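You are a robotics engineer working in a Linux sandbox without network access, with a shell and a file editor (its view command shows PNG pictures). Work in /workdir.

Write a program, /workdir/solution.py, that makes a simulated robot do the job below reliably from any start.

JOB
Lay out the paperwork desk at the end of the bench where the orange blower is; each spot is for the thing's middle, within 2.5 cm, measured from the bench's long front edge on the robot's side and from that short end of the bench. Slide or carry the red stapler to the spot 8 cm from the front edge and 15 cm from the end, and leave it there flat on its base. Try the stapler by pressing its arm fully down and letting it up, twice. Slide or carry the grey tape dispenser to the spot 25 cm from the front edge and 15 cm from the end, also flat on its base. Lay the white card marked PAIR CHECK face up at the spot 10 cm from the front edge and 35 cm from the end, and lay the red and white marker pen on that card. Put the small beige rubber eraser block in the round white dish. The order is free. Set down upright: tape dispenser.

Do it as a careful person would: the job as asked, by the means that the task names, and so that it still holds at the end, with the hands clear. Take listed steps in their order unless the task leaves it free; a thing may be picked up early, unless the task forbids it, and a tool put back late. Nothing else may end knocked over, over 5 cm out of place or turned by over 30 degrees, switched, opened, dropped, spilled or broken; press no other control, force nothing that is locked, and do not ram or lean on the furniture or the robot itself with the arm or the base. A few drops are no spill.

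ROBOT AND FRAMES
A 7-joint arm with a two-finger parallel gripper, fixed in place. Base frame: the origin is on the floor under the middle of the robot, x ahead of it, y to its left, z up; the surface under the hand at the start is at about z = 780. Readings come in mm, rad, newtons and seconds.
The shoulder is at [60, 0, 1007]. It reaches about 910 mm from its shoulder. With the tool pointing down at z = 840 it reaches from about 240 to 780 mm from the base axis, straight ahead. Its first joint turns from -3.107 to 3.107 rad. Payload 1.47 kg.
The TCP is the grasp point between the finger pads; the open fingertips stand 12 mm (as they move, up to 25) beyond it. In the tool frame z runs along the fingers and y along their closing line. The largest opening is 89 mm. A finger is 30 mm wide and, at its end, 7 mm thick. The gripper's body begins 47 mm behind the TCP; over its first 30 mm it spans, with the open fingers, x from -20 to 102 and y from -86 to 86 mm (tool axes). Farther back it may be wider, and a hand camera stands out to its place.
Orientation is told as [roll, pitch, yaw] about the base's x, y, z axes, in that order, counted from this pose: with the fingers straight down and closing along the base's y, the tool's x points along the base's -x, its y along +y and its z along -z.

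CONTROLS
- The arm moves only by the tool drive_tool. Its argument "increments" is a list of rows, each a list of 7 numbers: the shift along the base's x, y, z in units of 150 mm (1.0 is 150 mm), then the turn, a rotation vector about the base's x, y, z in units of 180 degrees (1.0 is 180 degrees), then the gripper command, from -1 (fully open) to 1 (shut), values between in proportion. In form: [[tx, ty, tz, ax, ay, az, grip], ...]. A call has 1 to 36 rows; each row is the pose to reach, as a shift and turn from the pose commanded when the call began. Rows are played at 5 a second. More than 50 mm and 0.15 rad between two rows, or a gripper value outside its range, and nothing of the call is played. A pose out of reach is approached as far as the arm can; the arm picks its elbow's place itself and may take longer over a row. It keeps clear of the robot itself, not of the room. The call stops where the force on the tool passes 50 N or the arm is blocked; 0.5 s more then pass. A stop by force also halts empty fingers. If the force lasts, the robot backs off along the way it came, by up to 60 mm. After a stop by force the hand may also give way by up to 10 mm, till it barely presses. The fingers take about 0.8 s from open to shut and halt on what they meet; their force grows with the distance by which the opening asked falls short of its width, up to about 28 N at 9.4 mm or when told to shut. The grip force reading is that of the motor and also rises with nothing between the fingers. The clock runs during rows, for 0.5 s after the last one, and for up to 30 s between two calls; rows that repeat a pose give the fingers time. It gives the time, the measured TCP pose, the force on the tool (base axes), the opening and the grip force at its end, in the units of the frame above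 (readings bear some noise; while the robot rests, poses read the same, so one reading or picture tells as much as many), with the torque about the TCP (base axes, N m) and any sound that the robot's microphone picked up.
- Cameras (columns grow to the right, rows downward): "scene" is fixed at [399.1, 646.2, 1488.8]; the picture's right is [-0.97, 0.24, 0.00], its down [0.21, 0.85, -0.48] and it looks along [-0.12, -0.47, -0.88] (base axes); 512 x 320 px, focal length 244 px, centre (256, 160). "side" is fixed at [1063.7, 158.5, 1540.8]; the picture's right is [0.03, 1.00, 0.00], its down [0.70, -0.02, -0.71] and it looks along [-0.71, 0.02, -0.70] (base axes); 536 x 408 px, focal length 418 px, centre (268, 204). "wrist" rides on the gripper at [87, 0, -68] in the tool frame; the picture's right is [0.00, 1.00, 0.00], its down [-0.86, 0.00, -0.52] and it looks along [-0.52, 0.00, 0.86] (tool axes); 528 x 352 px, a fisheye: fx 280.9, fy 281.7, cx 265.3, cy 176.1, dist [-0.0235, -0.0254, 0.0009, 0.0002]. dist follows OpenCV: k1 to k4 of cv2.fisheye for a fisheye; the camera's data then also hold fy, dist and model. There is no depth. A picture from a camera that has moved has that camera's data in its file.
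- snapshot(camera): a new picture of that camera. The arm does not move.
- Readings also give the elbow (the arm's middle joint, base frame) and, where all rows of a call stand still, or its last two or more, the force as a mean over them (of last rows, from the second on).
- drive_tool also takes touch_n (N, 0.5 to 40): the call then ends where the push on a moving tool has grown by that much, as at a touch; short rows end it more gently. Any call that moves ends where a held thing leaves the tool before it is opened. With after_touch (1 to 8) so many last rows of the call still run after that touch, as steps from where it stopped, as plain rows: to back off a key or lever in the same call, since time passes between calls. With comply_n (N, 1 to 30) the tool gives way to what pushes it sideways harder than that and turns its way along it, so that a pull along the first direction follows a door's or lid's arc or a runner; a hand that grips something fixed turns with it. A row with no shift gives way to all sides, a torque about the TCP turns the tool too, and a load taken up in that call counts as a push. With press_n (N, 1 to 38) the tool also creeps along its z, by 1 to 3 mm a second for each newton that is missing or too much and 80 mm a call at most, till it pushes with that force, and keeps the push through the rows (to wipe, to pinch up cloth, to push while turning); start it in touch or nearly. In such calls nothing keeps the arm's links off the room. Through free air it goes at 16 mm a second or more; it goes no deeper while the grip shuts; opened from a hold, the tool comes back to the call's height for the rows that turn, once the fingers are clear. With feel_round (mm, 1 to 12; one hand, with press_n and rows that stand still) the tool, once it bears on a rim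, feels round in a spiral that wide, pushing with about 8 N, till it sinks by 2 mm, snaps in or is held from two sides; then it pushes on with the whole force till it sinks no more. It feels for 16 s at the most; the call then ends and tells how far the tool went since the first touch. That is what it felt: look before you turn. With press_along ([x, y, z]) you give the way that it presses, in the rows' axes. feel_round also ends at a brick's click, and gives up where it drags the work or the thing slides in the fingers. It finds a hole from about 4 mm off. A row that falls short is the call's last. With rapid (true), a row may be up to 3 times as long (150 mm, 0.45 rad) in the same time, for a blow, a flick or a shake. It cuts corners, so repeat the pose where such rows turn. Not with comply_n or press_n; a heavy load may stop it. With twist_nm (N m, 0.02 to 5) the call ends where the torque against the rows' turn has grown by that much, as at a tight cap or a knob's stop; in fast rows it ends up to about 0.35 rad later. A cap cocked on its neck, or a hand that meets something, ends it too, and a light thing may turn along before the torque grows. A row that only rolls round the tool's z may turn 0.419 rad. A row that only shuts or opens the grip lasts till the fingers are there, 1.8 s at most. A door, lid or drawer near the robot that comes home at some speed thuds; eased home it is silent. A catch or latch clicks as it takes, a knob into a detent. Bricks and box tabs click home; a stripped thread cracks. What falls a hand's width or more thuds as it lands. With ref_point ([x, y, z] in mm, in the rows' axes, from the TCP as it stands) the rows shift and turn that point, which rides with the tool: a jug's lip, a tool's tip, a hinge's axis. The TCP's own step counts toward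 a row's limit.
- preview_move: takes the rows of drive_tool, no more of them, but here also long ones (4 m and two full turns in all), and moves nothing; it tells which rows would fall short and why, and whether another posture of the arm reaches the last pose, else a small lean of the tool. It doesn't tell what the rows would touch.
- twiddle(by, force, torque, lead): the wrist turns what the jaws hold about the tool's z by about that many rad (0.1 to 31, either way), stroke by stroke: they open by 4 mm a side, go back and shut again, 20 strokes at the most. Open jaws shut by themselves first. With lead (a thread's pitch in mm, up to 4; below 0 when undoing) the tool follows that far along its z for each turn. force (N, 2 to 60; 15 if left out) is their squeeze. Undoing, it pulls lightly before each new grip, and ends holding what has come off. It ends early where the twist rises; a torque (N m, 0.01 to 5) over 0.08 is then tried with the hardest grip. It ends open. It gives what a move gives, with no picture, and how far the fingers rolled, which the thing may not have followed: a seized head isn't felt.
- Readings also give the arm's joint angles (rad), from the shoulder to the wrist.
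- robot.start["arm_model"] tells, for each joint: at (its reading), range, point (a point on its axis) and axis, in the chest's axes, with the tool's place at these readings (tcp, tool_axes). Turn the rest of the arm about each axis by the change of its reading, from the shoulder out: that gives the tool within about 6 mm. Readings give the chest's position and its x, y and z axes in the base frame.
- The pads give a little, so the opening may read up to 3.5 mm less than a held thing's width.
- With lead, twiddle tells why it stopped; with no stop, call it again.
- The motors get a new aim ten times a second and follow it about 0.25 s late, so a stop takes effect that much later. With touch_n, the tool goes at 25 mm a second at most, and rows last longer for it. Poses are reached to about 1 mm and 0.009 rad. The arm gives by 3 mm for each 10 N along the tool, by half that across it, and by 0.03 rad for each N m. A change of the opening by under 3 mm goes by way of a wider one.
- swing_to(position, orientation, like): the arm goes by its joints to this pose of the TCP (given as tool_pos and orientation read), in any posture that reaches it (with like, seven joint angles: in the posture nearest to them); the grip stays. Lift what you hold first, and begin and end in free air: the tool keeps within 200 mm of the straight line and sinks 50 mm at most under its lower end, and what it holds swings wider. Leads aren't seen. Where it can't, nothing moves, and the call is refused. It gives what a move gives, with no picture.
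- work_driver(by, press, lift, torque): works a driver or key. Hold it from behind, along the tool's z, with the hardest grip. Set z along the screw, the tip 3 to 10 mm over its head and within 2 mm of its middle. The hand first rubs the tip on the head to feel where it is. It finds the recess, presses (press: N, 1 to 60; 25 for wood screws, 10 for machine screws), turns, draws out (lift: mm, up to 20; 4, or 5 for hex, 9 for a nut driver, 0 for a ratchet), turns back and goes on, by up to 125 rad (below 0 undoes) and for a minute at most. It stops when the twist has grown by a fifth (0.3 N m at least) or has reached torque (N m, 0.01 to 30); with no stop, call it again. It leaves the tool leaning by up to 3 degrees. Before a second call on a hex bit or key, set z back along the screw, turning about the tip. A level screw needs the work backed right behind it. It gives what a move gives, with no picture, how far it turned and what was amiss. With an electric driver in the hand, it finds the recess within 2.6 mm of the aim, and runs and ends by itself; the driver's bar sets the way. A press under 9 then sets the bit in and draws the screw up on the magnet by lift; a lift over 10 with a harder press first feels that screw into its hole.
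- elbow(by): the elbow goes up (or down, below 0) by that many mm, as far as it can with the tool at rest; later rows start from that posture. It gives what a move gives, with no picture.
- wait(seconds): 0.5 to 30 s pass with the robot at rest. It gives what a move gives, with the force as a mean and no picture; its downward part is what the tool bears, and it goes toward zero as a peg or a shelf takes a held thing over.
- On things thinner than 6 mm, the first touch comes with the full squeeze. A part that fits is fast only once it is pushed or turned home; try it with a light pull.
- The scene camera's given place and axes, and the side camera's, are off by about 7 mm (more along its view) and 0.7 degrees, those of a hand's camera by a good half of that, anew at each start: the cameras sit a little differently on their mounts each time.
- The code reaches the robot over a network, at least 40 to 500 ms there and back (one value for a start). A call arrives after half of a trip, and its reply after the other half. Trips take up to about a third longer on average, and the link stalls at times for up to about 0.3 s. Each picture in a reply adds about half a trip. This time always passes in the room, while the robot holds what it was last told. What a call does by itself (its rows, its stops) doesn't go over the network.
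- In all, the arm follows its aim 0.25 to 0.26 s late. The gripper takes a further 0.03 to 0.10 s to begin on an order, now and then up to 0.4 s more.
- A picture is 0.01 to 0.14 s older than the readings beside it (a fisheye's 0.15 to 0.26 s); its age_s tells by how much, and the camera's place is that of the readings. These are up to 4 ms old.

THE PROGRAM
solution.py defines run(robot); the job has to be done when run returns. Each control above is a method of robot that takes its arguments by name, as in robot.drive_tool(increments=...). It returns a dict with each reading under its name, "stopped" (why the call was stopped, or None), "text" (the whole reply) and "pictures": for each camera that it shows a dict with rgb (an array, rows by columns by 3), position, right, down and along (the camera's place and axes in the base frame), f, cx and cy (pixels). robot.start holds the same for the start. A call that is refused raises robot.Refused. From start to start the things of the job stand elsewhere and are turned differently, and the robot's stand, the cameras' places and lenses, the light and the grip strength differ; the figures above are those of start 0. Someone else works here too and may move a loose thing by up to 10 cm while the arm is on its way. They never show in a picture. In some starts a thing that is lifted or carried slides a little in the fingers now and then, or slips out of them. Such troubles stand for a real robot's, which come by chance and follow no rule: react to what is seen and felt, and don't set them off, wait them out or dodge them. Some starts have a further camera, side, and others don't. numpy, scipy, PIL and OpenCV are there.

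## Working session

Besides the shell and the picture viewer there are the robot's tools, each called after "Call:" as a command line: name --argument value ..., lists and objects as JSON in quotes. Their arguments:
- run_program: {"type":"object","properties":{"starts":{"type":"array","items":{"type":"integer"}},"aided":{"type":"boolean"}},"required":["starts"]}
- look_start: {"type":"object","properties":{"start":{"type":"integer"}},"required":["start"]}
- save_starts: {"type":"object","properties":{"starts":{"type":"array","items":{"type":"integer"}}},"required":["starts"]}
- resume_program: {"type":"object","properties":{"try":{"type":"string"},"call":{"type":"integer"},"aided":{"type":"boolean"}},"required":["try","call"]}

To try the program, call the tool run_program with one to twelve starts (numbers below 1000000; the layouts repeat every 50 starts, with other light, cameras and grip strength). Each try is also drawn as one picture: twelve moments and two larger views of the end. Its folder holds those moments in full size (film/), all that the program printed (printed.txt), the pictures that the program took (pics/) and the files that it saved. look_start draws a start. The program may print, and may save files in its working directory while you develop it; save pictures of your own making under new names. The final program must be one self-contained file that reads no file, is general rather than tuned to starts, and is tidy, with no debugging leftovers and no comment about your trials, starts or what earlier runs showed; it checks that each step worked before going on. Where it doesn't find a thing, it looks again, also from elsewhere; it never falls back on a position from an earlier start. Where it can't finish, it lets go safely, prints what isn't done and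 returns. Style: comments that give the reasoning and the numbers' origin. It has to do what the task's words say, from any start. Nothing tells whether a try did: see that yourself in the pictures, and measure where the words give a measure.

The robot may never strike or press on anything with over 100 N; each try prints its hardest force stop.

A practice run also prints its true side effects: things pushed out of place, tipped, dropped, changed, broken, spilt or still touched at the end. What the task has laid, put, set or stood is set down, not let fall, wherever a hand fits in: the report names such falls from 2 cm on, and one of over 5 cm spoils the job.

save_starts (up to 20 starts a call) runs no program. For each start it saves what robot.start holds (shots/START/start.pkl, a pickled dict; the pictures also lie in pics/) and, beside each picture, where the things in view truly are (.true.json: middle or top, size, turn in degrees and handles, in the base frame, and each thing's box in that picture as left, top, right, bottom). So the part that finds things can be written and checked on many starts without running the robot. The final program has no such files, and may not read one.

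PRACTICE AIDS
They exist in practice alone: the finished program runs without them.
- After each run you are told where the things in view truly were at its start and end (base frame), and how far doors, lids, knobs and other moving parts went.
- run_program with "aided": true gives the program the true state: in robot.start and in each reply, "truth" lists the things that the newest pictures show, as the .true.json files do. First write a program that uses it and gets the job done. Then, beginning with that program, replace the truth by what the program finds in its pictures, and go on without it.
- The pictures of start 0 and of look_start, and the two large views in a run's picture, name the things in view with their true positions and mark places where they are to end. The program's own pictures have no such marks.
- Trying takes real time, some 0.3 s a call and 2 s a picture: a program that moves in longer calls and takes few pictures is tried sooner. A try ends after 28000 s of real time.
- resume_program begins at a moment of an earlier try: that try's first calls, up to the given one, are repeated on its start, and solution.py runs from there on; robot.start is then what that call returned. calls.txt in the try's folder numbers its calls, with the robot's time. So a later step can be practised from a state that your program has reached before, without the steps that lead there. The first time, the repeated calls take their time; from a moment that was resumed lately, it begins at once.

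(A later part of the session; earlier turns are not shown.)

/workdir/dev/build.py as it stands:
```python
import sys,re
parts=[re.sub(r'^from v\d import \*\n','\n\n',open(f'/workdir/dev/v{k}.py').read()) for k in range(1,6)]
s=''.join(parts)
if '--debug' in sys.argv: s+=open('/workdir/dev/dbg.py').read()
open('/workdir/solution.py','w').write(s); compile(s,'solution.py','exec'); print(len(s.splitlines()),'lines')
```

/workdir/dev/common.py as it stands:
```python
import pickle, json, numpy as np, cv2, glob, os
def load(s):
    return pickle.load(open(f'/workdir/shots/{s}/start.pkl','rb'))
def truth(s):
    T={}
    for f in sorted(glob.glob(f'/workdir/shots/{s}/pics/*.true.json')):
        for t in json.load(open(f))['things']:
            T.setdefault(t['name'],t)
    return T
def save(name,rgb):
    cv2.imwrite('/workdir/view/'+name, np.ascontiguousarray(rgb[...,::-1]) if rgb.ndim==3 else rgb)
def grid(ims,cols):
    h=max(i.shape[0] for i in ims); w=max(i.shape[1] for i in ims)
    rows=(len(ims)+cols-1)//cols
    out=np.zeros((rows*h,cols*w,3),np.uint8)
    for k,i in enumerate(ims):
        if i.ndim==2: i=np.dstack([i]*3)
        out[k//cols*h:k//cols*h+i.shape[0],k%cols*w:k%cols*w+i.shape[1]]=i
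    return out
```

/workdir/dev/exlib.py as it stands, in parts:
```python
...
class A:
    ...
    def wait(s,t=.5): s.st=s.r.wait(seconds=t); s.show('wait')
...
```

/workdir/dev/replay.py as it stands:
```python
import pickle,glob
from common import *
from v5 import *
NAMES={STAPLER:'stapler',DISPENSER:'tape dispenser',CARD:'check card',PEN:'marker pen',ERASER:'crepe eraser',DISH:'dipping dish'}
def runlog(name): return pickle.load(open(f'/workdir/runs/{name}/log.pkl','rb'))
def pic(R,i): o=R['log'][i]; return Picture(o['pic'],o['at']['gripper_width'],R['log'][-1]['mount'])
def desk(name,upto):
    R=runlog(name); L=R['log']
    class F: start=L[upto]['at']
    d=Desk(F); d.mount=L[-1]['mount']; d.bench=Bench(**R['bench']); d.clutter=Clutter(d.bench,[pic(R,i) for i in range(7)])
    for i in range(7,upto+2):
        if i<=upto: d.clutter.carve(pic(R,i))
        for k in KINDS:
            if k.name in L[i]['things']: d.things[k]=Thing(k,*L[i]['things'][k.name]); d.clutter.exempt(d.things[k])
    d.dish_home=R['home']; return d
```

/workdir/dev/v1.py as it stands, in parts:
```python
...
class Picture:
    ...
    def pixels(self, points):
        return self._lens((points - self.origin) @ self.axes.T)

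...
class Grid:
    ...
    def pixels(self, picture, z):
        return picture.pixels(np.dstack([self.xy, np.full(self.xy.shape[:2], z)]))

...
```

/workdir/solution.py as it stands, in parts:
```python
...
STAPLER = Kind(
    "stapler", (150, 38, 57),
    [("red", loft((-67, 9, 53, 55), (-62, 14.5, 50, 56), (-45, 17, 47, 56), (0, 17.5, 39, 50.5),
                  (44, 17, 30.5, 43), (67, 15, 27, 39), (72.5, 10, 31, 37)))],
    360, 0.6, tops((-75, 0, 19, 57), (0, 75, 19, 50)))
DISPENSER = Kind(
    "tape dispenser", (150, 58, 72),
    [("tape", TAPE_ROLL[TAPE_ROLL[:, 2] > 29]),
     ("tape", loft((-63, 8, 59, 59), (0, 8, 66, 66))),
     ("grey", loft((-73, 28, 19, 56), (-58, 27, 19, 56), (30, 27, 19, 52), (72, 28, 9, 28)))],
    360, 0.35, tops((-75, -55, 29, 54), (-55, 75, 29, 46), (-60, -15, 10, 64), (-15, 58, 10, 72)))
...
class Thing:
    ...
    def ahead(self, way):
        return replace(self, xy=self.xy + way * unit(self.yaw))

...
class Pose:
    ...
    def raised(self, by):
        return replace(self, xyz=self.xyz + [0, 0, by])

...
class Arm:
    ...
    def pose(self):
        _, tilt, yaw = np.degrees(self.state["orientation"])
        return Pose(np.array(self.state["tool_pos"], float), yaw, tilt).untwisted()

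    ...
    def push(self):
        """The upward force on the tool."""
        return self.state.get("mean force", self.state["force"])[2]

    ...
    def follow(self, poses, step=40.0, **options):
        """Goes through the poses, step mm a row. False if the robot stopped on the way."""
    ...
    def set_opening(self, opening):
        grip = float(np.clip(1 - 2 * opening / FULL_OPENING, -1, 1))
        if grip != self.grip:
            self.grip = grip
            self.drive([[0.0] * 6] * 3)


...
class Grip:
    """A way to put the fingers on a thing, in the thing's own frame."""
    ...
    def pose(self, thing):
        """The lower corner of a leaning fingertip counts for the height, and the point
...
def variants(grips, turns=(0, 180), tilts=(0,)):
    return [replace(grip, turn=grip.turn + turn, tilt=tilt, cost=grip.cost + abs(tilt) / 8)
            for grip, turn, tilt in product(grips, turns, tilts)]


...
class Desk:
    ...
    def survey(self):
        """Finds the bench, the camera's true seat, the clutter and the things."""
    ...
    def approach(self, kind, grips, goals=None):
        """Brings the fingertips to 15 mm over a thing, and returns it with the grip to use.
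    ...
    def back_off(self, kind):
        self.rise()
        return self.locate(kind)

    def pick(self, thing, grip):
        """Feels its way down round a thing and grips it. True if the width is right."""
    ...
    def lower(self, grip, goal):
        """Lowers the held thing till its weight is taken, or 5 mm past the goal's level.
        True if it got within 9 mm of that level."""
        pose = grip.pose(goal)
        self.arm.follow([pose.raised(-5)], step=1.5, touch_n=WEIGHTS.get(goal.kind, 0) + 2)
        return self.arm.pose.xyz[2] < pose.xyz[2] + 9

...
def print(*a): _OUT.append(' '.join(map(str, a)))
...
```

Call:
run_program --starts '[161,226,113,201]' --aided true

```text
start 161: the program ran to its end; ended at 483 s after 217 calls; force stops 0; side effects: none; picture: runs/018_start161/film.png
truly, at the start (base frame, mm): stapler middle [600.0, 186.0, 796.0], turned -45.0 degrees; bench end top [325.0, 340.0, 780.0], turned -45.0 degrees; stapler arm middle [601.0, 185.0, 821.0], turned to -0.0 degrees (shut 0.0, open 9.0); tape dispenser middle [657.0, -58.0, 816.0], turned -45.0 degrees; check card middle [523.0, 156.0, 781.0], turned -45.0 degrees; marker pen middle [465.0, 290.0, 789.0], turned 120.0 degrees; crepe eraser middle [358.0, 274.0, 788.0], turned 80.0 degrees; dip dish top [333.0, 419.0, 788.0], turned -27.0 degrees; parcel scale tare button middle [554.0, 314.0, 799.0], slid to -0.0 (shut 0.0, open 2.0); ankle strap middle [678.0, 238.0, 843.0]; dipping dish middle [333.0, 419.0, 803.0], turned -27.0 degrees; left party shoe middle [705.0, 302.0, 834.0], turned -41.0 degrees; parcel scale middle [576.0, 414.0, 789.0], turned -45.0 degrees; silver right shoe ankle chain middle [721.0, 224.0, 827.0], turned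 to 0.0 degrees (shut -70.0, open 70.0); ankle strap middle [740.0, 170.0, 841.0]; right party shoe middle [775.0, 231.0, 834.0], turned -48.0 degrees
truly, at the end (base frame, mm): stapler middle [197.0, 341.0, 796.0], turned -46.0 degrees; bench end top [325.0, 340.0, 780.0], turned -45.0 degrees; stapler arm middle [198.0, 340.0, 821.0], turned to -0.0 degrees (shut 0.0, open 9.0); tape dispenser middle [314.0, 475.0, 816.0], turned -15.0 degrees; check card middle [340.0, 207.0, 781.0], turned -40.0 degrees; marker pen middle [340.0, 208.0, 791.0], turned 140.0 degrees; crepe eraser middle [342.0, 385.0, 796.0], turned 75.0 degrees; dip dish top [343.0, 382.0, 788.0], turned -27.0 degrees; dipping dish middle [343.0, 382.0, 803.0], turned -27.0 degrees; parcel scale tare button middle [554.0, 314.0, 799.0], slid to -0.0 (shut 0.0, open 2.0); blower switch middle [480.0, 566.0, 836.0], turned to -12.0 degrees (shut -12.0, open 12.0); heat dial middle [426.0, 617.0, 840.0], turned to -45.0 degrees (shut -45.0, open 45.0); parcel scale middle [576.0, 414.0, 789.0], turned -45.0 degrees; short end of the ankle strap middle [629.0, 235.0, 866.0]; blower head middle [514.0, 656.0, 945.0], turned to -0.0 degrees (shut -30.0, open 25.0); hot-air blower middle [491.0, 633.0, 872.0], turned -45.0 degrees
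truly, parts that move: stapler arm turns from 0 (shut) to 9 (open) degrees: -0 at the start, -0 to 9 on the way, -0 at the end; parcel scale tare button slides from 0 (shut) to 2 (open) mm: -0 at the start, -0 to -0 on the way, -0 at the end; silver right shoe ankle chain turns from -70 (shut) to 70 (open) degrees: 0 at the start, 0 to 0 on the way, 0 at the end; heat dial turns from -45 (shut) to 45 (open) degrees: -45 at the start, -45 to -45 on the way, -45 at the end; blower switch turns from -12 (shut) to 12 (open) degrees: -12 at the start, -12 to -12 on the way, -12 at the end; blower head turns from -30 (shut) to 25 (open) degrees: -0 at the start, -0 to -0 on the way, -0 at the end; silver left shoe ankle chain turns from -70 (shut) to 70 (open) degrees: 0 at the start, 0 to 0 on the way, 0 at the end
erase tape stapl stapl stapl card NF[26]card NF[29]card NF[31]card card card pen stapl <the desk is laid out> | STOPs 0
off: [1, 15, 14] pen 1 eraser 3 dish 38
cpu 34 pictures 59

start 226: the program ran to its end; ended at 499 s after 200 calls; force stops 0; side effects: none; picture: runs/018_start226/film.png
truly, at the start (base frame, mm): stapler middle [660.0, 115.0, 796.0], turned -45.0 degrees; bench end top [325.0, 339.0, 780.0], turned -45.0 degrees; stapler arm middle [661.0, 114.0, 821.0], turned to -0.0 degrees (shut 0.0, open 9.0); tape dispenser middle [653.0, -41.0, 816.0], turned -45.0 degrees; check card middle [486.0, 166.0, 781.0], turned -45.0 degrees; marker pen middle [445.0, 304.0, 789.0], turned -45.0 degrees; crepe eraser middle [335.0, 395.0, 788.0], turned 29.0 degrees; dip dish top [258.0, 523.0, 788.0], turned 82.0 degrees; dipping dish middle [258.0, 523.0, 803.0], turned 82.0 degrees; heat dial middle [426.0, 617.0, 840.0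], turned to -45.0 degrees (shut -45.0, open 45.0); blower switch middle [480.0, 565.0, 836.0], turned to -12.0 degrees (shut -12.0, open 12.0); blower head middle [514.0, 656.0, 945.0], turned to -0.0 degrees (shut -30.0, open 25.0)
truly, at the end (base frame, mm): stapler middle [196.0, 326.0, 796.0], turned -48.0 degrees; bench end top [325.0, 339.0, 780.0], turned -45.0 degrees; stapler arm middle [197.0, 325.0, 821.0], turned to -0.0 degrees (shut 0.0, open 9.0); tape dispenser middle [327.0, 449.0, 816.0], turned 75.0 degrees; check card middle [352.0, 223.0, 781.0], turned -46.0 degrees; marker pen middle [352.0, 224.0, 791.0], turned -46.0 degrees; crepe eraser middle [260.0, 521.0, 796.0], turned 30.0 degrees; dip dish top [258.0, 522.0, 788.0], turned 82.0 degrees; dipping dish middle [258.0, 522.0, 803.0], turned 82.0 degrees; heat dial middle [426.0, 617.0, 840.0], turned to -45.0 degrees (shut -45.0, open 45.0); blower switch middle [480.0, 565.0, 836.0], turned to -12.0 degrees (shut -12.0, open 12.0); blower head middle [514.0, 656.0, 945.0], turned to -0.0 degrees (shut -30.0, open 25.0); hot-air blower middle [491.0, 633.0, 872.0], turned -45.0 degrees; parcel scale middle [576.0, 414.0, 789.0], turned -45.0 degrees; parcel scale tare button middle [554.0, 314.0, 799.0], slid to -0.0 (shut 0.0, open 2.0)
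truly, parts that move: stapler arm turns from 0 (shut) to 9 (open) degrees: -0 at the start, -0 to 9 on the way, -0 at the end; heat dial turns from -45 (shut) to 45 (open) degrees: -45 at the start, -45 to -45 on the way, -45 at the end; blower switch turns from -12 (shut) to 12 (open) degrees: -12 at the start, -12 to -12 on the way, -12 at the end; blower head turns from -30 (shut) to 25 (open) degrees: -0 at the start, -0 to -0 on the way, -0 at the end; parcel scale tare button slides from 0 (shut) to 2 (open) mm: -0 at the start, -0 to -0 on the way, -0 at the end; silver left shoe ankle chain turns from -70 (shut) to 70 (open) degrees: 0 at the start, 0 to 0 on the way, 0 at the end; silver right shoe ankle chain turns from -70 (shut) to 70 (open) degrees: 0 at the start, 0 to 0 on the way, 0 at the end
erase tape stapl stapl stapl stapl card NF[26]card NF[29]card NF[31]card NF[32]card card card pen NF[41]pen <the desk is laid out> | STOPs 0
off: [13, 14, 11] pen 1 eraser 2 dish 1
cpu 37 pictures 53

start 113: the program ran to its end; ended at 388 s after 178 calls; force stops 0; side effects: none; picture: runs/018_start113/film.png
truly, at the start (base frame, mm): stapler middle [582.0, 168.0, 796.0], turned -45.0 degrees; bench end top [290.0, 375.0, 780.0], turned -45.0 degrees; stapler arm middle [583.0, 167.0, 821.0], turned to -0.0 degrees (shut 0.0, open 9.0); tape dispenser middle [654.0, 11.0, 816.0], turned -45.0 degrees; check card middle [515.0, 138.0, 781.0], turned -45.0 degrees; marker pen middle [410.0, 340.0, 789.0], turned -45.0 degrees; crepe eraser middle [363.0, 478.0, 788.0], turned 141.0 degrees; dip dish top [283.0, 562.0, 788.0], turned -148.0 degrees; short end of the ankle strap middle [594.0, 270.0, 866.0]; short end of the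 ankle strap middle [657.0, 209.0, 866.0]; ankle strap middle [643.0, 273.0, 843.0]; parcel scale tare button middle [519.0, 350.0, 799.0], slid to -0.0 (shut 0.0, open 2.0); silver left shoe ankle chain middle [663.0, 283.0, 827.0], turned to 0.0 degrees (shut -70.0, open 70.0); ankle strap middle [705.0, 206.0, 841.0]
truly, at the end (base frame, mm): stapler middle [165.0, 374.0, 796.0], turned -45.0 degrees; bench end top [290.0, 375.0, 780.0], turned -45.0 degrees; stapler arm middle [166.0, 373.0, 821.0], turned to -0.0 degrees (shut 0.0, open 9.0); tape dispenser middle [282.0, 497.0, 816.0], turned -35.0 degrees; check card middle [321.0, 252.0, 781.0], turned -23.0 degrees; marker pen middle [322.0, 251.0, 791.0], turned -23.0 degrees; crepe eraser middle [283.0, 597.0, 796.0], turned 136.0 degrees; dip dish top [285.0, 596.0, 788.0], turned -148.0 degrees; dipping dish middle [285.0, 596.0, 803.0], turned -148.0 degrees; heat dial middle [391.0, 653.0, 840.0], turned to -45.0 degrees (shut -45.0, open 45.0); blower switch middle [445.0, 601.0, 836.0], turned to -12.0 degrees (shut -12.0, open 12.0); blower head middle [479.0, 691.0, 945.0], turned to -0.0 degrees (shut -30.0, open 25.0); hot-air blower middle [456.0, 668.0, 872.0], turned -45.0 degrees; parcel scale middle [541.0, 449.0, 789.0], turned -45.0 degrees; parcel scale tare button middle [519.0, 350.0, 799.0], slid to -0.0 (shut 0.0, open 2.0); hot-air blower cord middle [650.0, 668.0, 790.0]
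truly, parts that move: stapler arm turns from 0 (shut) to 9 (open) degrees: -0 at the start, -0 to 9 on the way, -0 at the end; parcel scale tare button slides from 0 (shut) to 2 (open) mm: -0 at the start, -0 to -0 on the way, -0 at the end; silver left shoe ankle chain turns from -70 (shut) to 70 (open) degrees: 0 at the start, 0 to 0 on the way, 0 at the end; heat dial turns from -45 (shut) to 45 (open) degrees: -45 at the start, -45 to -45 on the way, -45 at the end; blower switch turns from -12 (shut) to 12 (open) degrees: -12 at the start, -12 to -12 on the way, -12 at the end; blower head turns from -30 (shut) to 25 (open) degrees: -0 at the start, -0 to -0 on the way, -0 at the end; silver right shoe ankle chain turns from -70 (shut) to 70 (open) degrees: 0 at the start, 0 to 0 on the way, 0 at the end
erase tape stapl stapl stapl NF[24]stap NF[26]stap card card pen <the desk is laid out> | STOPs 0
off: [2, 2, 5] pen 1 eraser 2 dish 34
cpu 27 pictures 44

start 201: the program ran to its end; ended at 520 s after 229 calls; force stops 0; side effects: none; picture: runs/018_start201/film.png
truly, at the start (base frame, mm): stapler middle [613.0, 152.0, 796.0], turned -45.0 degrees; bench end top [325.0, 340.0, 780.0], turned -45.0 degrees; stapler arm middle [614.0, 151.0, 821.0], turned to -0.0 degrees (shut 0.0, open 9.0); tape dispenser middle [657.0, 19.0, 816.0], turned -45.0 degrees; check card middle [523.0, 156.0, 781.0], turned -45.0 degrees; marker pen middle [459.0, 291.0, 789.0], turned 122.0 degrees; crepe eraser middle [386.0, 439.0, 788.0], turned 1.0 degrees; dip dish top [291.0, 513.0, 788.0], turned 88.0 degrees; dipping dish middle [291.0, 513.0, 803.0], turned 88.0 degrees; blower head middle [514.0, 656.0, 945.0], turned to -0.0 degrees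 (shut -30.0, open 25.0); blower switch middle [480.0, 566.0, 836.0], turned to -12.0 degrees (shut -12.0, open 12.0); heat dial middle [426.0, 617.0, 840.0], turned to -45.0 degrees (shut -45.0, open 45.0); hot-air blower middle [491.0, 633.0, 872.0], turned -45.0 degrees; parcel scale tare button middle [554.0, 314.0, 799.0], slid to -0.0 (shut 0.0, open 2.0); parcel scale middle [576.0, 414.0, 789.0], turned -45.0 degrees
truly, at the end (base frame, mm): stapler middle [197.0, 341.0, 796.0], turned -45.0 degrees; bench end top [325.0, 340.0, 780.0], turned -45.0 degrees; stapler arm middle [198.0, 340.0, 821.0], turned to -0.0 degrees (shut 0.0, open 9.0); tape dispenser middle [317.0, 455.0, 816.0], turned -15.0 degrees; check card middle [354.0, 214.0, 781.0], turned -69.0 degrees; marker pen middle [355.0, 215.0, 791.0], turned 111.0 degrees; crepe eraser middle [294.0, 550.0, 796.0], turned -1.0 degrees; dip dish top [292.0, 549.0, 788.0], turned 87.0 degrees; dipping dish middle [292.0, 549.0, 803.0], turned 87.0 degrees; heat dial middle [426.0, 617.0, 840.0], turned to -45.0 degrees (shut -45.0, open 45.0); blower switch middle [480.0, 566.0, 836.0], turned to -12.0 degrees (shut -12.0, open 12.0); blower head middle [514.0, 656.0, 945.0], turned to -0.0 degrees (shut -30.0, open 25.0); hot-air blower middle [491.0, 633.0, 872.0], turned -45.0 degrees; parcel scale middle [576.0, 414.0, 789.0], turned -45.0 degrees; parcel scale tare button middle [554.0, 314.0, 799.0], slid to -0.0 (shut 0.0, open 2.0)
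truly, parts that move: stapler arm turns from 0 (shut) to 9 (open) degrees: -0 at the start, -0 to 9 on the way, -0 at the end; blower head turns from -30 (shut) to 25 (open) degrees: -0 at the start, -0 to -0 on the way, -0 at the end; blower switch turns from -12 (shut) to 12 (open) degrees: -12 at the start, -12 to -12 on the way, -12 at the end; heat dial turns from -45 (shut) to 45 (open) degrees: -45 at the start, -45 to -45 on the way, -45 at the end; parcel scale tare button slides from 0 (shut) to 2 (open) mm: -0 at the start, -0 to -0 on the way, -0 at the end; silver left shoe ankle chain turns from -70 (shut) to 70 (open) degrees: 0 at the start, 0 to 0 on the way, 0 at the end; silver right shoe ankle chain turns from -70 (shut) to 70 (open) degrees: 0 at the start, 0 to 0 on the way, 0 at the end; top drawer slides from 0 (shut) to 315 (open) mm: 0 at the start, 0 to 0 on the way, 0 at the end
erase tape stapl stapl stapl card NF[26]card NF[29]card NF[31]card card NF[35]card card card pen stapl <the desk is laid out> | STOPs 0
off: [1, 5, 1] pen 1 eraser 2 dish 36
cpu 37 pictures 62
```

```bash
cd /workdir; grep -n "" runs/018_start161/dbg.txt | awk '/stand the stapler/{f=1} f' | cut -c1-170 | grep -v " r3 \| r4 \|arrange" | grep -v "h1[5-9][0-9]\.\|h2[0-9][0-9]\." | head -120
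```

```text
72:about to stand the stapler on its spot
74:   choose_shove ('stapler', -60)
76:    fit[17] stapler [545, 256] yaw-45 s1.00 err [-0.3 -0.4] 0 z16
79:      #69 t169 drive r17 uv[648, 208] h100.0 rpy[0, 34, -135] w0.1 F[-0.03, 0.07, -0.15] j3 0.1 {'touch_n': 2.5}  
80:    fit[18] stapler [545, 255] yaw-45 s0.94 err [-0.8 -0.4] 0 z16
81:   approach ('stapler', 'x=103 tips=10 width=0 opening=0 cost=4 turn=-450 tilt=34 y=0 firm=1', 'clear', 13.1)
82:      #71 t175 drive r27 uv[648, 248] h37.2 rpy[0, 34, -134] w0.1 F[0.37, -0.07, -0.36] j3 0.2 {'touch_n': 2.5}  
83:      #72 t179 drive r18 uv[588, 250] h38.2 rpy[0, 34, -135] w0.1 F[0.15, 0.21, -0.37] j3 0.3 {'touch_n': 6.1}  
86:    fit[19] stapler [494, 256] yaw-44 s1.00 err [-0. -0.] -0 z16
87:about to stand the stapler on its spot
89:   choose_shove ('stapler', 0)
91:    fit[20] stapler [494, 255] yaw-44 s1.00 err [-0.9 -0.2] -0 z16
94:      #80 t198 drive r15 uv[476, 255] h98.1 rpy[0, 12, 136] w49.8 F[-0.12, 0.05, -0.27] j3 0.4 {'touch_n': 2.5}  
95:    fit[21] stapler [494, 255] yaw-44 s1.00 err [-0.9 -0.2] -0 z16
96:   approach ('stapler', 'x=0 tips=5 width=36 opening=50 cost=2 turn=-540 tilt=12 y=0 firm=1', 'clear', 9.6)
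97:      #82 t204 drive r25 uv[492, 255] h31.4 rpy[0, 12, 136] w49.8 F[-0.1, -0.12, -0.05] j3 0.4 {'touch_n': 2.5}  
99:      #84 t214 drive r36 uv[218, 80] h43.9 rpy[0, 12, 136] w36.0 F[-0.01, -0.39, -0.88] j3 0.8   
100:      #85 t216 drive r8 uv[147, 80] h43.7 rpy[0, 12, 135] w36.0 F[-0.69, 0.25, -1.26] j3 0.9   
102:      #87 t219 drive r14 uv[147, 80] h36.2 rpy[0, 12, 135] w35.7 F[-0.5, -0.4, -0.3] j3 0.9 {'touch_n': 4.1} TOUCH 
106:    fit[22] stapler [148, 80] yaw-45 s0.99 err [-0.9  0.8] 0 z18
107:about to press the stapler twice
109:    fit[23] stapler [150, 79] yaw-46 s0.98 err [-0.7 -0.8] -1 z18
112:      #96 t238 drive r15 uv[109, 79] h95.8 rpy[0, 0, -136] w0.0 F[0.09, 0.16, -0.01] j3 0.5 {'touch_n': 2.5}  
113:    fit[24] stapler [149, 77] yaw-46 s0.91 err [-2.6 -1.4] -1 z18
114:   approach ('stapler', 'x=-41 tips=57 width=0 opening=0 cost=0 turn=-450 tilt=0 y=0 firm=1', 'clear', 69.8)
115:      #98 t240 drive r5 uv[108, 80] h84.3 rpy[0, 0, -136] w0.0 F[-0.11, 0.11, 1.36] j3 0.5   
116:      #99 t243 drive r11 uv[107, 80] h70.0 rpy[0, 0, -135] w0.0 F[-2.24, 2.91, 4.66] j3 0.5   thud
120:      #103 t249 drive r8 uv[111, 77] h85.5 rpy[0, 0, -136] w0.0 F[0.35, -0.17, 0.72] j3 0.5   
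122:      #105 t253 drive r10 uv[107, 80] h70.2 rpy[0, 0, -136] w0.0 F[-2.05, 0.97, 4.37] j3 0.5   thud
127:      #110 t260 drive r8 uv[110, 78] h85.1 rpy[0, 0, -136] w0.0 F[-0.01, -0.36, 0.84] j3 0.5   
130:    fit[25] stapler [153, 80] yaw-47 s0.99 err [-0.3 -1.4] -0 z18
131:about to lay the card on its spot
133:    NOT FOUND[26] card
135:    fit[27] card [185, 41] yaw120 s0.97 err [-1.7 -1.2] 1 z1
137:    fit[28] card [186, 42] yaw119 s1.00 err [-0.5 -0.6] -0 z1
140:      #122 t288 drive r26 uv[180, 22] h41.4 rpy[0, 0, -136] w0.2 F[0.14, 0.13, 0.29] j3 0.8 {'touch_n': 2.5}  
141:    NOT FOUND[29] card
145:    fit[30] card [186, 42] yaw119 s0.98 err [-0.4 -0.6] -0 z1
148:      #130 t304 drive r26 uv[181, 23] h40.9 rpy[0, 0, -136] w0.1 F[0.18, 0.08, 0.14] j3 0.8 {'touch_n': 2.5}  
149:    NOT FOUND[31] card
150:   approach ('card', 'x=0 tips=2 width=0 opening=0 cost=3 turn=-255 tilt=0 y=20 firm=1', 'clear', 16.8)
151:      #132 t307 drive r12 uv[180, 22] h26.7 rpy[0, 0, -136] w0.1 F[0.1, -0.5, 0.0] j3 0.8 {'touch_n': 3} TOUCH 
153:      #134 t313 drive r18 uv[310, 27] h26.4 rpy[0, 0, -136] w0.1 F[-5.25, 2.25, 12.15] j3 0.5 {'press_n': 12}  
156:    fit[32] card [280, 42] yaw140 s0.74 err [-0.6 -0.2] 0 z1
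157:about to lay the card on its spot
158:   choose_shove ('stapler', 0)
160:    fit[33] stapler [235, 66] yaw-26 s0.76 err [-1.  -0.8] -1 z18
162:    fit[34] stapler [234, 67] yaw-25 s0.94 err [-0.8  0.5] -0 z18
165:      #144 t334 drive r15 uv[234, 66] h96.1 rpy[0, 0, -25] w49.9 F[0.25, 0.17, -0.13] j3 0.2 {'touch_n': 2.5}  
166:    fit[35] stapler [235, 67] yaw-25 s0.93 err [-0.3  0.5] -0 z18
167:   approach ('stapler', 'x=0 tips=5 width=36 opening=50 cost=0 turn=-360 tilt=0 y=0 firm=1', 'clear', 21.7)
168:      #146 t340 drive r25 uv[234, 66] h29.3 rpy[0, 0, -25] w49.9 F[0.27, 0.05, 0.03] j3 0.3 {'touch_n': 2.5}  
170:   free_place ('stapler', [180, 92])
171:      #148 t344 drive r9 uv[180, 91] h39.8 rpy[0, 0, -25] w38.1 F[-0.17, 0.09, -2.44] j3 0.3   
173:      #150 t349 drive r14 uv[180, 92] h27.5 rpy[0, 0, -25] w38.1 F[0.1, 0.5, -2.1] j3 0.3 {'touch_n': 4.1} TOUCH 
177:    fit[36] stapler [180, 93] yaw-25 s1.00 err [0.2 0.6] -0 z16
178:about to lay the card on its spot
180:    fit[37] card [280, 43] yaw140 s1.00 err [-0.3 -0.2] -0 z1
183:      #159 t368 drive r26 uv[280, 42] h40.7 rpy[0, 0, -55] w0.0 F[0.17, 0.0, -0.15] j3 0.2 {'touch_n': 2.5}  
184:    fit[38] card [281, 43] yaw140 s1.00 err [ 0.1 -0.3] 0 z1
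185:   approach ('card', 'x=0 tips=2 width=0 opening=0 cost=0 turn=-195 tilt=0 y=0 firm=1', 'clear', 17.4)
186:      #161 t371 drive r12 uv[280, 43] h26.7 rpy[0, 0, -55] w0.0 F[0.0, 0.6, 0.2] j3 0.2 {'touch_n': 3} TOUCH 
188:      #163 t376 drive r16 uv[352, 87] h26.4 rpy[0, 0, -55] w0.0 F[-2.35, -2.46, 9.43] j3 0.1 {'press_n': 12}  
191:    fit[39] card [347, 87] yaw140 s1.00 err [0. 0.] -0 z1
192:about to lay the pen on the card
193:   choose_shove ('marker pen', 0)
195:    fit[40] marker pen [377, 233] yaw120 s0.86 err [-0.  -1.6] -0 z9
198:      #171 t393 drive r23 uv[377, 233] h56.4 rpy[0, 0, -60] w33.9 F[0.09, 0.27, -0.19] j3 0.1 {'touch_n': 2.5}  
199:    fit[41] marker pen [378, 233] yaw120 s0.71 err [ 0.1 -1.5] -0 z9
200:   approach ('marker pen', 'x=0 tips=2 width=16 opening=34 cost=0 turn=-180 tilt=0 y=0 firm=1', 'clear', 20.5)
201:      #173 t397 drive r12 uv[377, 233] h27.6 rpy[0, 0, -60] w33.9 F[0.0, 0.03, -0.17] j3 0.1 {'touch_n': 2.5}  
203:      #175 t403 drive r19 uv[347, 87] h39.2 rpy[0, 0, -40] w16.4 F[-0.15, 0.26, -0.55] j3 0.2   
205:    fit[42] card [347, 87] yaw140 s0.74 err [ 0.6 -0.1] -0 z1
206:      #178 t407 drive r13 uv[347, 87] h29.8 rpy[0, 0, -40] w16.4 F[0.6, -0.5, -0.2] j3 0.2 {'touch_n': 2} TOUCH 
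210:    fit[43] eraser [219, 223] yaw74 s0.72 err [4.  8.4] -1 z16
211:    fit[43] marker pen [349, 87] yaw140 s0.62 err [ 1.5 -1.9] -0 z11
213:    fit[44] marker pen [347, 87] yaw140 s0.73 err [ 0.2 -1. ] -0 z11
214:    fit[45] card [347, 87] yaw140 s0.94 err [-0.3  0.2] -0 z1
216:    fit[46] stapler [180, 93] yaw-25 s1.00 err [0.5 0.5] 0 z16
218:    fit[47] eraser [224, 212] yaw75 s0.96 err [ 0.2 -2.8] 0 z16
219:    fit[47] tape dispenser [138, 257] yaw-15 s0.82 err [-0.8 -0. ] -0 z36
221:    fit[48] dish [225, 212] yaw0 s0.81 err [-0.2 -0.4] 0 z23
222:    fit[49] eraser [222, 214] yaw74 s0.92 err [-0.4 -0.1] -1 z16
223:about to stand the stapler on its spot
225:   choose_shove ('stapler', 0)
227:    fit[50] stapler [179, 92] yaw-25 s0.98 err [-0.3  0.6] -0 z16
230:      #197 t446 drive r15 uv[180, 92] h96.9 rpy[0, 0, 155] w50.2 F[-0.08, 0.2, -0.06] j3 1.1 {'touch_n': 2.5}  
231:    fit[51] stapler [179, 92] yaw-25 s0.97 err [-1.   0.7] -0 z16
232:   approach ('stapler', 'x=0 tips=5 width=36 opening=50 cost=0 turn=-540 tilt=0 y=0 firm=1', 'clear', 23.2)
233:      #199 t452 drive r25 uv[179, 93] h28.5 rpy[0, 0, 155] w50.2 F[0.14, 0.13, -0.14] j3 1.5 {'touch_n': 2.5}  
235:      #201 t456 drive r10 uv[150, 80] h40.1 rpy[0, 0, 135] w37.0 F[-0.08, 0.14, -2.24] j3 1.4   
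237:      #203 t461 drive r14 uv[151, 80] h28.8 rpy[0, 0, 134] w37.0 F[-0.1, -0.5, -3.0] j3 1.5 {'touch_n': 4.1} TOUCH 
241:    fit[52] stapler [151, 79] yaw-46 s0.98 err [-1.  -0.3] 0 z16
243:    fit[53] marker pen [347, 87] yaw140 s0.73 err [ 0.3 -1.1] -0 z11
244:    fit[54] card [347, 87] yaw140 s0.94 err [-0.2  0.2] -0 z1
246:    fit[55] stapler [151, 80] yaw-46 s1.00 err [-0.2 -0.1] 0 z16
248:    fit[56] tape dispenser [138, 257] yaw-15 s0.82 err [-0.7  0.1] -0 z36
250:    fit[57] dish [225, 212] yaw0 s0.81 err [-0.4 -0.1] 0 z23
251:    fit[58] eraser [222, 214] yaw74 s0.94 err [-0.6  0.1] -1 z16
252:the desk is laid out
```

```bash
cd /workdir; for r in 018_start226 018_start201 018_start113 017_start113 015_start101 015_start124; do echo $r; grep -A7 "approach ('stapler', 'x=[-0-9]* tips=\(5\|22\) " runs/$r/dbg.txt | grep "approach\|w3[0-9]\.\|w[12][0-9]\." | cut -c1-150; done; grep -h "choose_shove ('stapler" runs/018*/dbg.txt
```

```text
018_start226
   approach ('stapler', 'x=-18 tips=5 width=36 opening=50 cost=5 turn=-540 tilt=24 y=0 firm=1', 'clear', 13.1)
      #79 t227 drive r3 uv[502, 249] h33.8 rpy[0, 24, 135] w36.3 F[0.45, 0.73, 0.09] j3 0.3   
      #80 t236 drive r36 uv[168, 75] h46.7 rpy[0, 24, 135] w35.1 F[0.07, -0.52, -0.05] j3 0.8   
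      #81 t237 drive r5 uv[127, 80] h45.9 rpy[0, 24, 135] w35.1 F[0.45, -0.34, 0.16] j3 0.8   
      #82 t239 drive r3 uv[127, 80] h46.3 rpy[0, 24, 135] w35.1 F[0.18, 0.36, 1.01] j3 0.8   
      #83 t241 drive r14 uv[126, 80] h39.1 rpy[0, 23, 135] w35.1 F[1.7, -0.7, 0.4] j3 0.8 {'touch_n': 4.1} TOUCH 
   approach ('stapler', 'x=0 tips=5 width=36 opening=50 cost=2 turn=-360 tilt=12 y=0 firm=1', 'clear', 14.7)
      #145 t380 drive r3 uv[235, 120] h33.1 rpy[0, 12, -48] w37.7 F[0.28, 0.3, 0.19] j3 -0.0   
      #146 t384 drive r12 uv[162, 68] h44.1 rpy[0, 12, -48] w37.7 F[-0.03, 0.05, -2.0] j3 0.1   
      #147 t385 drive r3 uv[162, 69] h45.0 rpy[0, 12, -48] w37.7 F[-0.06, 0.12, -2.22] j3 0.1   
      #148 t388 drive r14 uv[162, 69] h30.9 rpy[0, 12, -48] w37.7 F[0.2, -0.6, -2.2] j3 0.1 {'touch_n': 4.1} TOUCH 
018_start201
   approach ('stapler', 'x=-18 tips=5 width=36 opening=50 cost=5 turn=-540 tilt=24 y=0 firm=1', 'clear', 12.4)
      #83 t209 drive r3 uv[504, 241] h32.1 rpy[0, 24, 136] w37.7 F[-0.15, -0.11, 0.0] j3 0.4   
      #84 t217 drive r36 uv[217, 80] h44.5 rpy[0, 24, 135] w37.5 F[-0.27, 0.12, -0.97] j3 0.8   
      #85 t220 drive r10 uv[127, 81] h45.2 rpy[0, 24, 135] w37.5 F[0.11, -0.23, -1.22] j3 0.9   
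      #86 t221 drive r3 uv[128, 81] h44.9 rpy[0, 24, 135] w37.5 F[0.32, 0.05, -1.37] j3 0.9   
      #87 t224 drive r14 uv[127, 81] h35.3 rpy[0, 24, 135] w37.5 F[-3.0, -0.9, 0.4] j3 0.9 {'touch_n': 4.1} TOUCH 
   approach ('stapler', 'x=0 tips=5 width=36 opening=50 cost=0 turn=-360 tilt=0 y=0 firm=1', 'clear', 51.8)
      #159 t378 drive r3 uv[257, 86] h29.7 rpy[0, 0, -62] w36.8 F[0.08, 0.15, 0.2] j3 0.3   
      #160 t381 drive r9 uv[184, 67] h41.3 rpy[0, 0, -62] w36.8 F[-0.47, 0.38, -2.03] j3 0.4   
      #161 t382 drive r3 uv[185, 67] h40.6 rpy[0, 0, -62] w36.8 F[-0.01, -0.3, -2.52] j3 0.4   
      #162 t385 drive r14 uv[186, 66] h29.7 rpy[0, 0, -62] w36.8 F[-0.2, 0.2, -1.5] j3 0.4 {'touch_n': 4.1} TOUCH 
   approach ('stapler', 'x=0 tips=5 width=36 opening=50 cost=0 turn=-360 tilt=0 y=0 firm=1', 'clear', 56.9)
      #212 t487 drive r3 uv[186, 66] h28.6 rpy[0, 0, -62] w37.3 F[-0.85, -0.53, 0.29] j3 0.8   
      #213 t490 drive r10 uv[150, 80] h41.6 rpy[0, 0, -45] w37.3 F[0.2, 0.0, -2.06] j3 0.8   
      #214 t491 drive r3 uv[150, 80] h40.7 rpy[0, 0, -45] w37.3 F[0.11, -0.1, -2.53] j3 0.8   
      #215 t494 drive r14 uv[150, 80] h31.2 rpy[0, 0, -45] w35.8 F[0.2, -0.4, -2.4] j3 0.8 {'touch_n': 4.1} TOUCH 
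018_start113
   approach ('stapler', 'x=-18 tips=5 width=36 opening=50 cost=4 turn=-360 tilt=-12 y=0 firm=1', 'clear', 12.0)
      #87 t212 drive r3 uv[488, 230] h31.7 rpy[0, -12, -45] w36.9 F[-0.11, -0.21, 0.28] j3 0.2   
      #88 t220 drive r36 uv[130, 80] h44.4 rpy[0, -12, -45] w36.6 F[0.13, -0.21, -1.47] j3 0.7   
      #89 t222 drive r3 uv[128, 80] h44.1 rpy[0, -12, -45] w36.6 F[0.1, -0.15, -1.96] j3 0.7   
      #90 t224 drive r14 uv[130, 81] h32.9 rpy[0, -12, -45] w36.6 F[0.1, 0.3, 0.3] j3 0.6 {'touch_n': 4.1} TOUCH 
017_start113
   approach ('stapler', 'x=0 tips=5 width=36 opening=50 cost=0 turn=-360 tilt=0 y=0 firm=1', 'clear', 69.6)
      #57 t297 drive r3 uv[167, 77] h30.8 rpy[0, 0, -37] w37.0 F[-0.02, -0.89, 2.09] j3 1.0   
      #58 t299 drive r6 uv[165, 107] h41.7 rpy[0, 0, -37] w37.0 F[0.43, -0.07, -2.46] j3 1.0   
      #59 t300 drive r3 uv[165, 107] h42.1 rpy[0, 0, -37] w37.0 F[-0.02, -0.27, -2.1] j3 1.0   
      #60 t303 drive r14 uv[164, 106] h29.8 rpy[0, 0, -37] w37.0 F[-0.2, -0.3, -3.1] j3 1.0 {'touch_n': 4.1} TOUCH 
   approach ('stapler', 'x=0 tips=5 width=36 opening=50 cost=0 turn=-360 tilt=0 y=0 firm=1', 'clear', 38.5)
      #146 t473 drive r3 uv[165, 107] h29.8 rpy[0, 0, -38] w36.9 F[-0.12, -0.74, 0.17] j3 2.0   
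      #147 t475 drive r7 uv[150, 81] h41.6 rpy[0, 0, -45] w36.9 F[-0.36, -0.02, -2.26] j3 1.9   
      #148 t476 drive r3 uv[150, 80] h43.1 rpy[0, 0, -45] w36.9 F[0.15, 0.0, -1.76] j3 1.9   
      #149 t479 drive r15 uv[150, 79] h30.2 rpy[0, 0, -45] w36.6 F[0.9, 0.1, -1.8] j3 1.9 {'touch_n': 4.1} TOUCH 
015_start101
   approach ('stapler', 'x=-54 tips=5 width=36 opening=50 cost=11 turn=-540 tilt=34 y=0 firm=1', 'clear', 11.6)
      #69 t164 drive r3 uv[514, 241] h33.9 rpy[0, 34, 135] w36.4 F[0.03, 0.16, 0.26] j3 0.2   
      #70 t172 drive r36 uv[176, 82] h45.3 rpy[0, 34, 135] w32.4 F[0.41, -0.19, -1.15] j3 0.6   
      #71 t174 drive r10 uv[89, 80] h45.6 rpy[0, 34, 135] w32.4 F[0.14, 0.01, -1.14] j3 0.7   
      #72 t175 drive r3 uv[89, 80] h45.6 rpy[0, 34, 135] w32.4 F[-0.21, 0.06, -0.64] j3 0.7   
      #73 t178 drive r14 uv[89, 80] h37.2 rpy[0, 34, 135] w31.9 F[-0.2, 1.3, 1.3] j3 0.7 {'touch_n': 4.1} TOUCH 
015_start124
   approach ('stapler', 'x=0 tips=5 width=36 opening=50 cost=0 turn=-540 tilt=0 y=0 firm=1', 'clear', 4.2)
      #95 t251 drive r3 uv[660, 204] h30.7 rpy[0, 0, 135] w35.7 F[-0.32, 0.12, 1.38] j3 -0.1   
      #96 t259 drive r36 uv[318, 81] h41.6 rpy[0, 0, 135] w34.7 F[-0.24, 0.12, -1.93] j3 0.2   
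      #97 t264 drive r18 uv[152, 79] h39.6 rpy[0, 0, 135] w34.7 F[0.67, -0.29, 1.5] j3 0.5   
      #98 t266 drive r3 uv[150, 80] h40.4 rpy[0, 0, 135] w34.7 F[0.28, -0.23, -1.43] j3 0.5   
      #99 t267 drive r13 uv[150, 80] h39.5 rpy[0, 0, 135] w34.7 F[0.0, 0.5, -1.8] j3 0.5 {'touch_n': 4.1} TOUCH 
   choose_shove ('stapler', -90)
   choose_shove ('stapler', 0)
   choose_shove ('stapler', -60)
   choose_shove ('stapler', 0)
   choose_shove ('stapler', 0)
   choose_shove ('stapler', 0)
   choose_shove ('stapler', -60)
   choose_shove ('stapler', 0)
   choose_shove ('stapler', 0)
   choose_shove ('stapler', 0)
   choose_shove ('stapler', -120)
   choose_shove ('stapler', -30)
   choose_shove ('stapler', 0)
   choose_shove ('stapler', 0)
```

```bash
cd /workdir/dev; python - <<'E'
from replay import *
ims=[]
for name,idx in (('018_start161',(17,18,19,21)),('018_start201',(17,18,19,21))):
    R=runlog(name)
    for i in idx:
        o=R['log'][i]; p=pic(R,i); t=R['log'][i+1]['things']['stapler']; c=p.pixels(np.array([*t[0],800]))
        ims.append(cv2.resize(cv2.getRectSubPix(p.data['rgb'],(220,180),tuple(map(float,c))),None,fx=1.6,fy=1.6))
save('a.png',grid(ims,4))
E
```

```text
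(no output)
```

View /workdir/view/a.png

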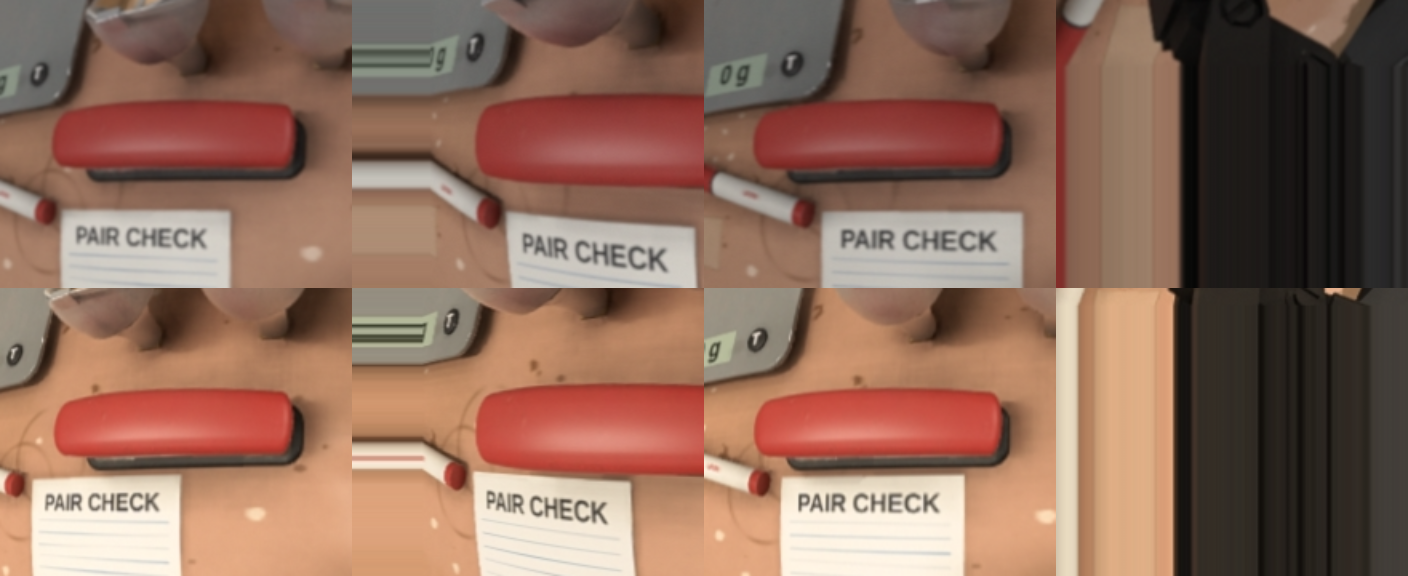

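```bash
cd /workdir/dev; python build.py; cat >> ../solution.py <<'E'


def run(robot):
    d = Desk(robot); d.survey()
    def test(kind, x, tips, tilt, w):
        try:
            thing, grip = d.approach(kind, variants([Grip(x, tips, w, w + 14, 0)], tilts=(tilt,), turns=(180,)))
        except Trouble as e:
            print(e); return
        if d.pick(thing, grip):
            p = grip.pose(thing)
            d.arm.follow([p.raised(12)], step=20); f0 = d.arm.push()
            q = grip.pose(thing.ahead(-30)).raised(12)
            d.arm.follow([q, p.raised(12)], step=20); f1 = d.arm.push()
            d.arm.state = robot.wait(seconds=1); f2 = d.arm.push(); w1 = d.arm.opening; tq = d.arm.state['torque']
            d.lower(grip, thing)
            print(kind.name[:4], x, tips, tilt, 'F', f0, f1, f2, 'w', w1, 'tq', tq, 'down at', round(d.arm.pose.xyz[2] - p.xyz[2], 1))
            d.arm.set_opening(w + 8)
        d.back_off(kind)
    for a in ((0, 22, 0), (0, 22, 12), (0, 22, 34), (-18, 22, 24), (-36, 22, 24), (-36, 22, 0), (36, 22, 24), (0, 2, 12), (0, 2, 24), (-36, 5, 0)):
        test(STAPLER, *a, 36)
    for a in ((0, 12, 24), (14, 12, 34), (-14, 20, 24), (0, 28, 12), (-14, 28, 0), (14, 28, 0)):
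        test(DISPENSER, *a, 58)
E
```

```text
1620 lines
```

Call:
run_program --starts '[62]' --aided true

```text
start 62: the program ran to its end; ended at 375 s after 204 calls; force stops 0; side effects: none; picture: runs/019_start62/film.png
truly, at the start (base frame, mm): stapler middle [655.0, 9.0, 796.0], turned -45.0 degrees; bench end top [396.0, 340.0, 780.0], turned -45.0 degrees; stapler arm middle [656.0, 8.0, 821.0], turned to -0.0 degrees (shut 0.0, open 9.0); tape dispenser middle [723.0, 70.0, 816.0], turned -45.0 degrees; check card middle [546.0, 187.0, 781.0], turned -45.0 degrees; marker pen middle [453.0, 384.0, 789.0], turned -135.0 degrees; crepe eraser middle [462.0, 296.0, 788.0], turned -17.0 degrees; dip dish top [430.0, 543.0, 788.0], turned 52.0 degrees; short end of the ankle strap middle [700.0, 235.0, 866.0]
truly, at the end (base frame, mm): stapler middle [668.0, -17.0, 796.0], turned -42.0 degrees; bench end top [396.0, 340.0, 780.0], turned -45.0 degrees; stapler arm middle [669.0, -18.0, 821.0], turned to -0.0 degrees (shut 0.0, open 9.0); tape dispenser middle [722.0, 68.0, 816.0], turned -45.0 degrees; check card middle [546.0, 187.0, 781.0], turned -45.0 degrees; marker pen middle [453.0, 384.0, 789.0], turned -135.0 degrees; crepe eraser middle [462.0, 296.0, 788.0], turned -17.0 degrees; dip dish top [430.0, 543.0, 788.0], turned 52.0 degrees; short end of the ankle strap middle [763.0, 173.0, 866.0]; ankle strap middle [811.0, 170.0, 841.0]; short end of the ankle strap middle [700.0, 235.0, 866.0]; ankle strap middle [749.0, 238.0, 843.0]; silver right shoe ankle chain middle [792.0, 224.0, 827.0], turned to 0.0 degrees (shut -70.0, open 70.0); right party shoe middle [846.0, 231.0, 834.0], turned -48.0 degrees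; silver left shoe ankle chain middle [769.0, 248.0, 827.0], turned to 0.0 degrees (shut -70.0, open 70.0); left party shoe middle [775.0, 302.0, 834.0], turned -41.0 degrees
truly, parts that move: stapler arm turns from 0 (shut) to 9 (open) degrees: -0 at the start, -0 to 0.2 on the way, -0 at the end; heat dial turns from -45 (shut) to 45 (open) degrees: -45 at the start, -45 to -45 on the way, -45 at the end; parcel scale tare button slides from 0 (shut) to 2 (open) mm: -0 at the start, -0 to -0 on the way, -0 at the end; silver right shoe ankle chain turns from -70 (shut) to 70 (open) degrees: 0 at the start, 0 to 0 on the way, 0 at the end; silver left shoe ankle chain turns from -70 (shut) to 70 (open) degrees: 0 at the start, 0 to 0 on the way, 0 at the end; blower head turns from -30 (shut) to 25 (open) degrees: -0 at the start, -0 to -0 on the way, -0 at the end; blower switch turns from -12 (shut) to 12 (open) degrees: -12 at the start, -12 to -12 on the way, -12 at the end
stap 0 22 0 F -1.79 -0.18 0.08 w 34.8 tq [0.02, 0.08, -0.01] down at 10.2
stap 0 22 12 F -2.6 -2.73 -2.25 w 35.3 tq [0.01, 0.06, 0.02] down at 0.7
stap 0 22 34 F -2.24 -2.15 -2.44 w 35.1 tq [-0.01, 0.02, 0.01] down at 0.2
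stap -18 22 24 F -2.58 -2.1 -2.46 w 35.5 tq [0.04, 0.06, -0.05] down at 0.2
stap -36 22 24 F -2.18 -2.4 -2.27 w 35.5 tq [0.06, 0.05, 0.04] down at 0.5
stap -36 22 0 F -2.05 -2.33 -2.16 w 35.2 tq [0.07, 0.03, -0.05] down at -0.2
stap 36 22 24 F -1.95 -2.14 -2.13 w 34.9 tq [-0.02, -0.02, -0.01] down at 0.2
stap 0 2 12 F -1.96 -1.01 -1.48 w 37.5 tq [0.01, -0.01, -0.01] down at 0.5
stap 0 2 24 F -1.82 -1.36 -1.45 w 37.2 tq [0.05, -0.03, 0.03] down at 1.3
stap -36 5 0 F -2.0 -2.22 -2.07 w 34.8 tq [0.06, 0.09, -0.01] down at 1.4
there is no room for the hand at the tape dispenser
there is no room for the hand at the tape dispenser
there is no room for the hand at the tape dispenser
there is no room for the hand at the tape dispenser
there is no room for the hand at the tape dispenser
tape 14 28 0 F -6.24 -5.82 -5.86 w 57.9 tq [-0.04, -0.09, 0.03] down at 0.3
```

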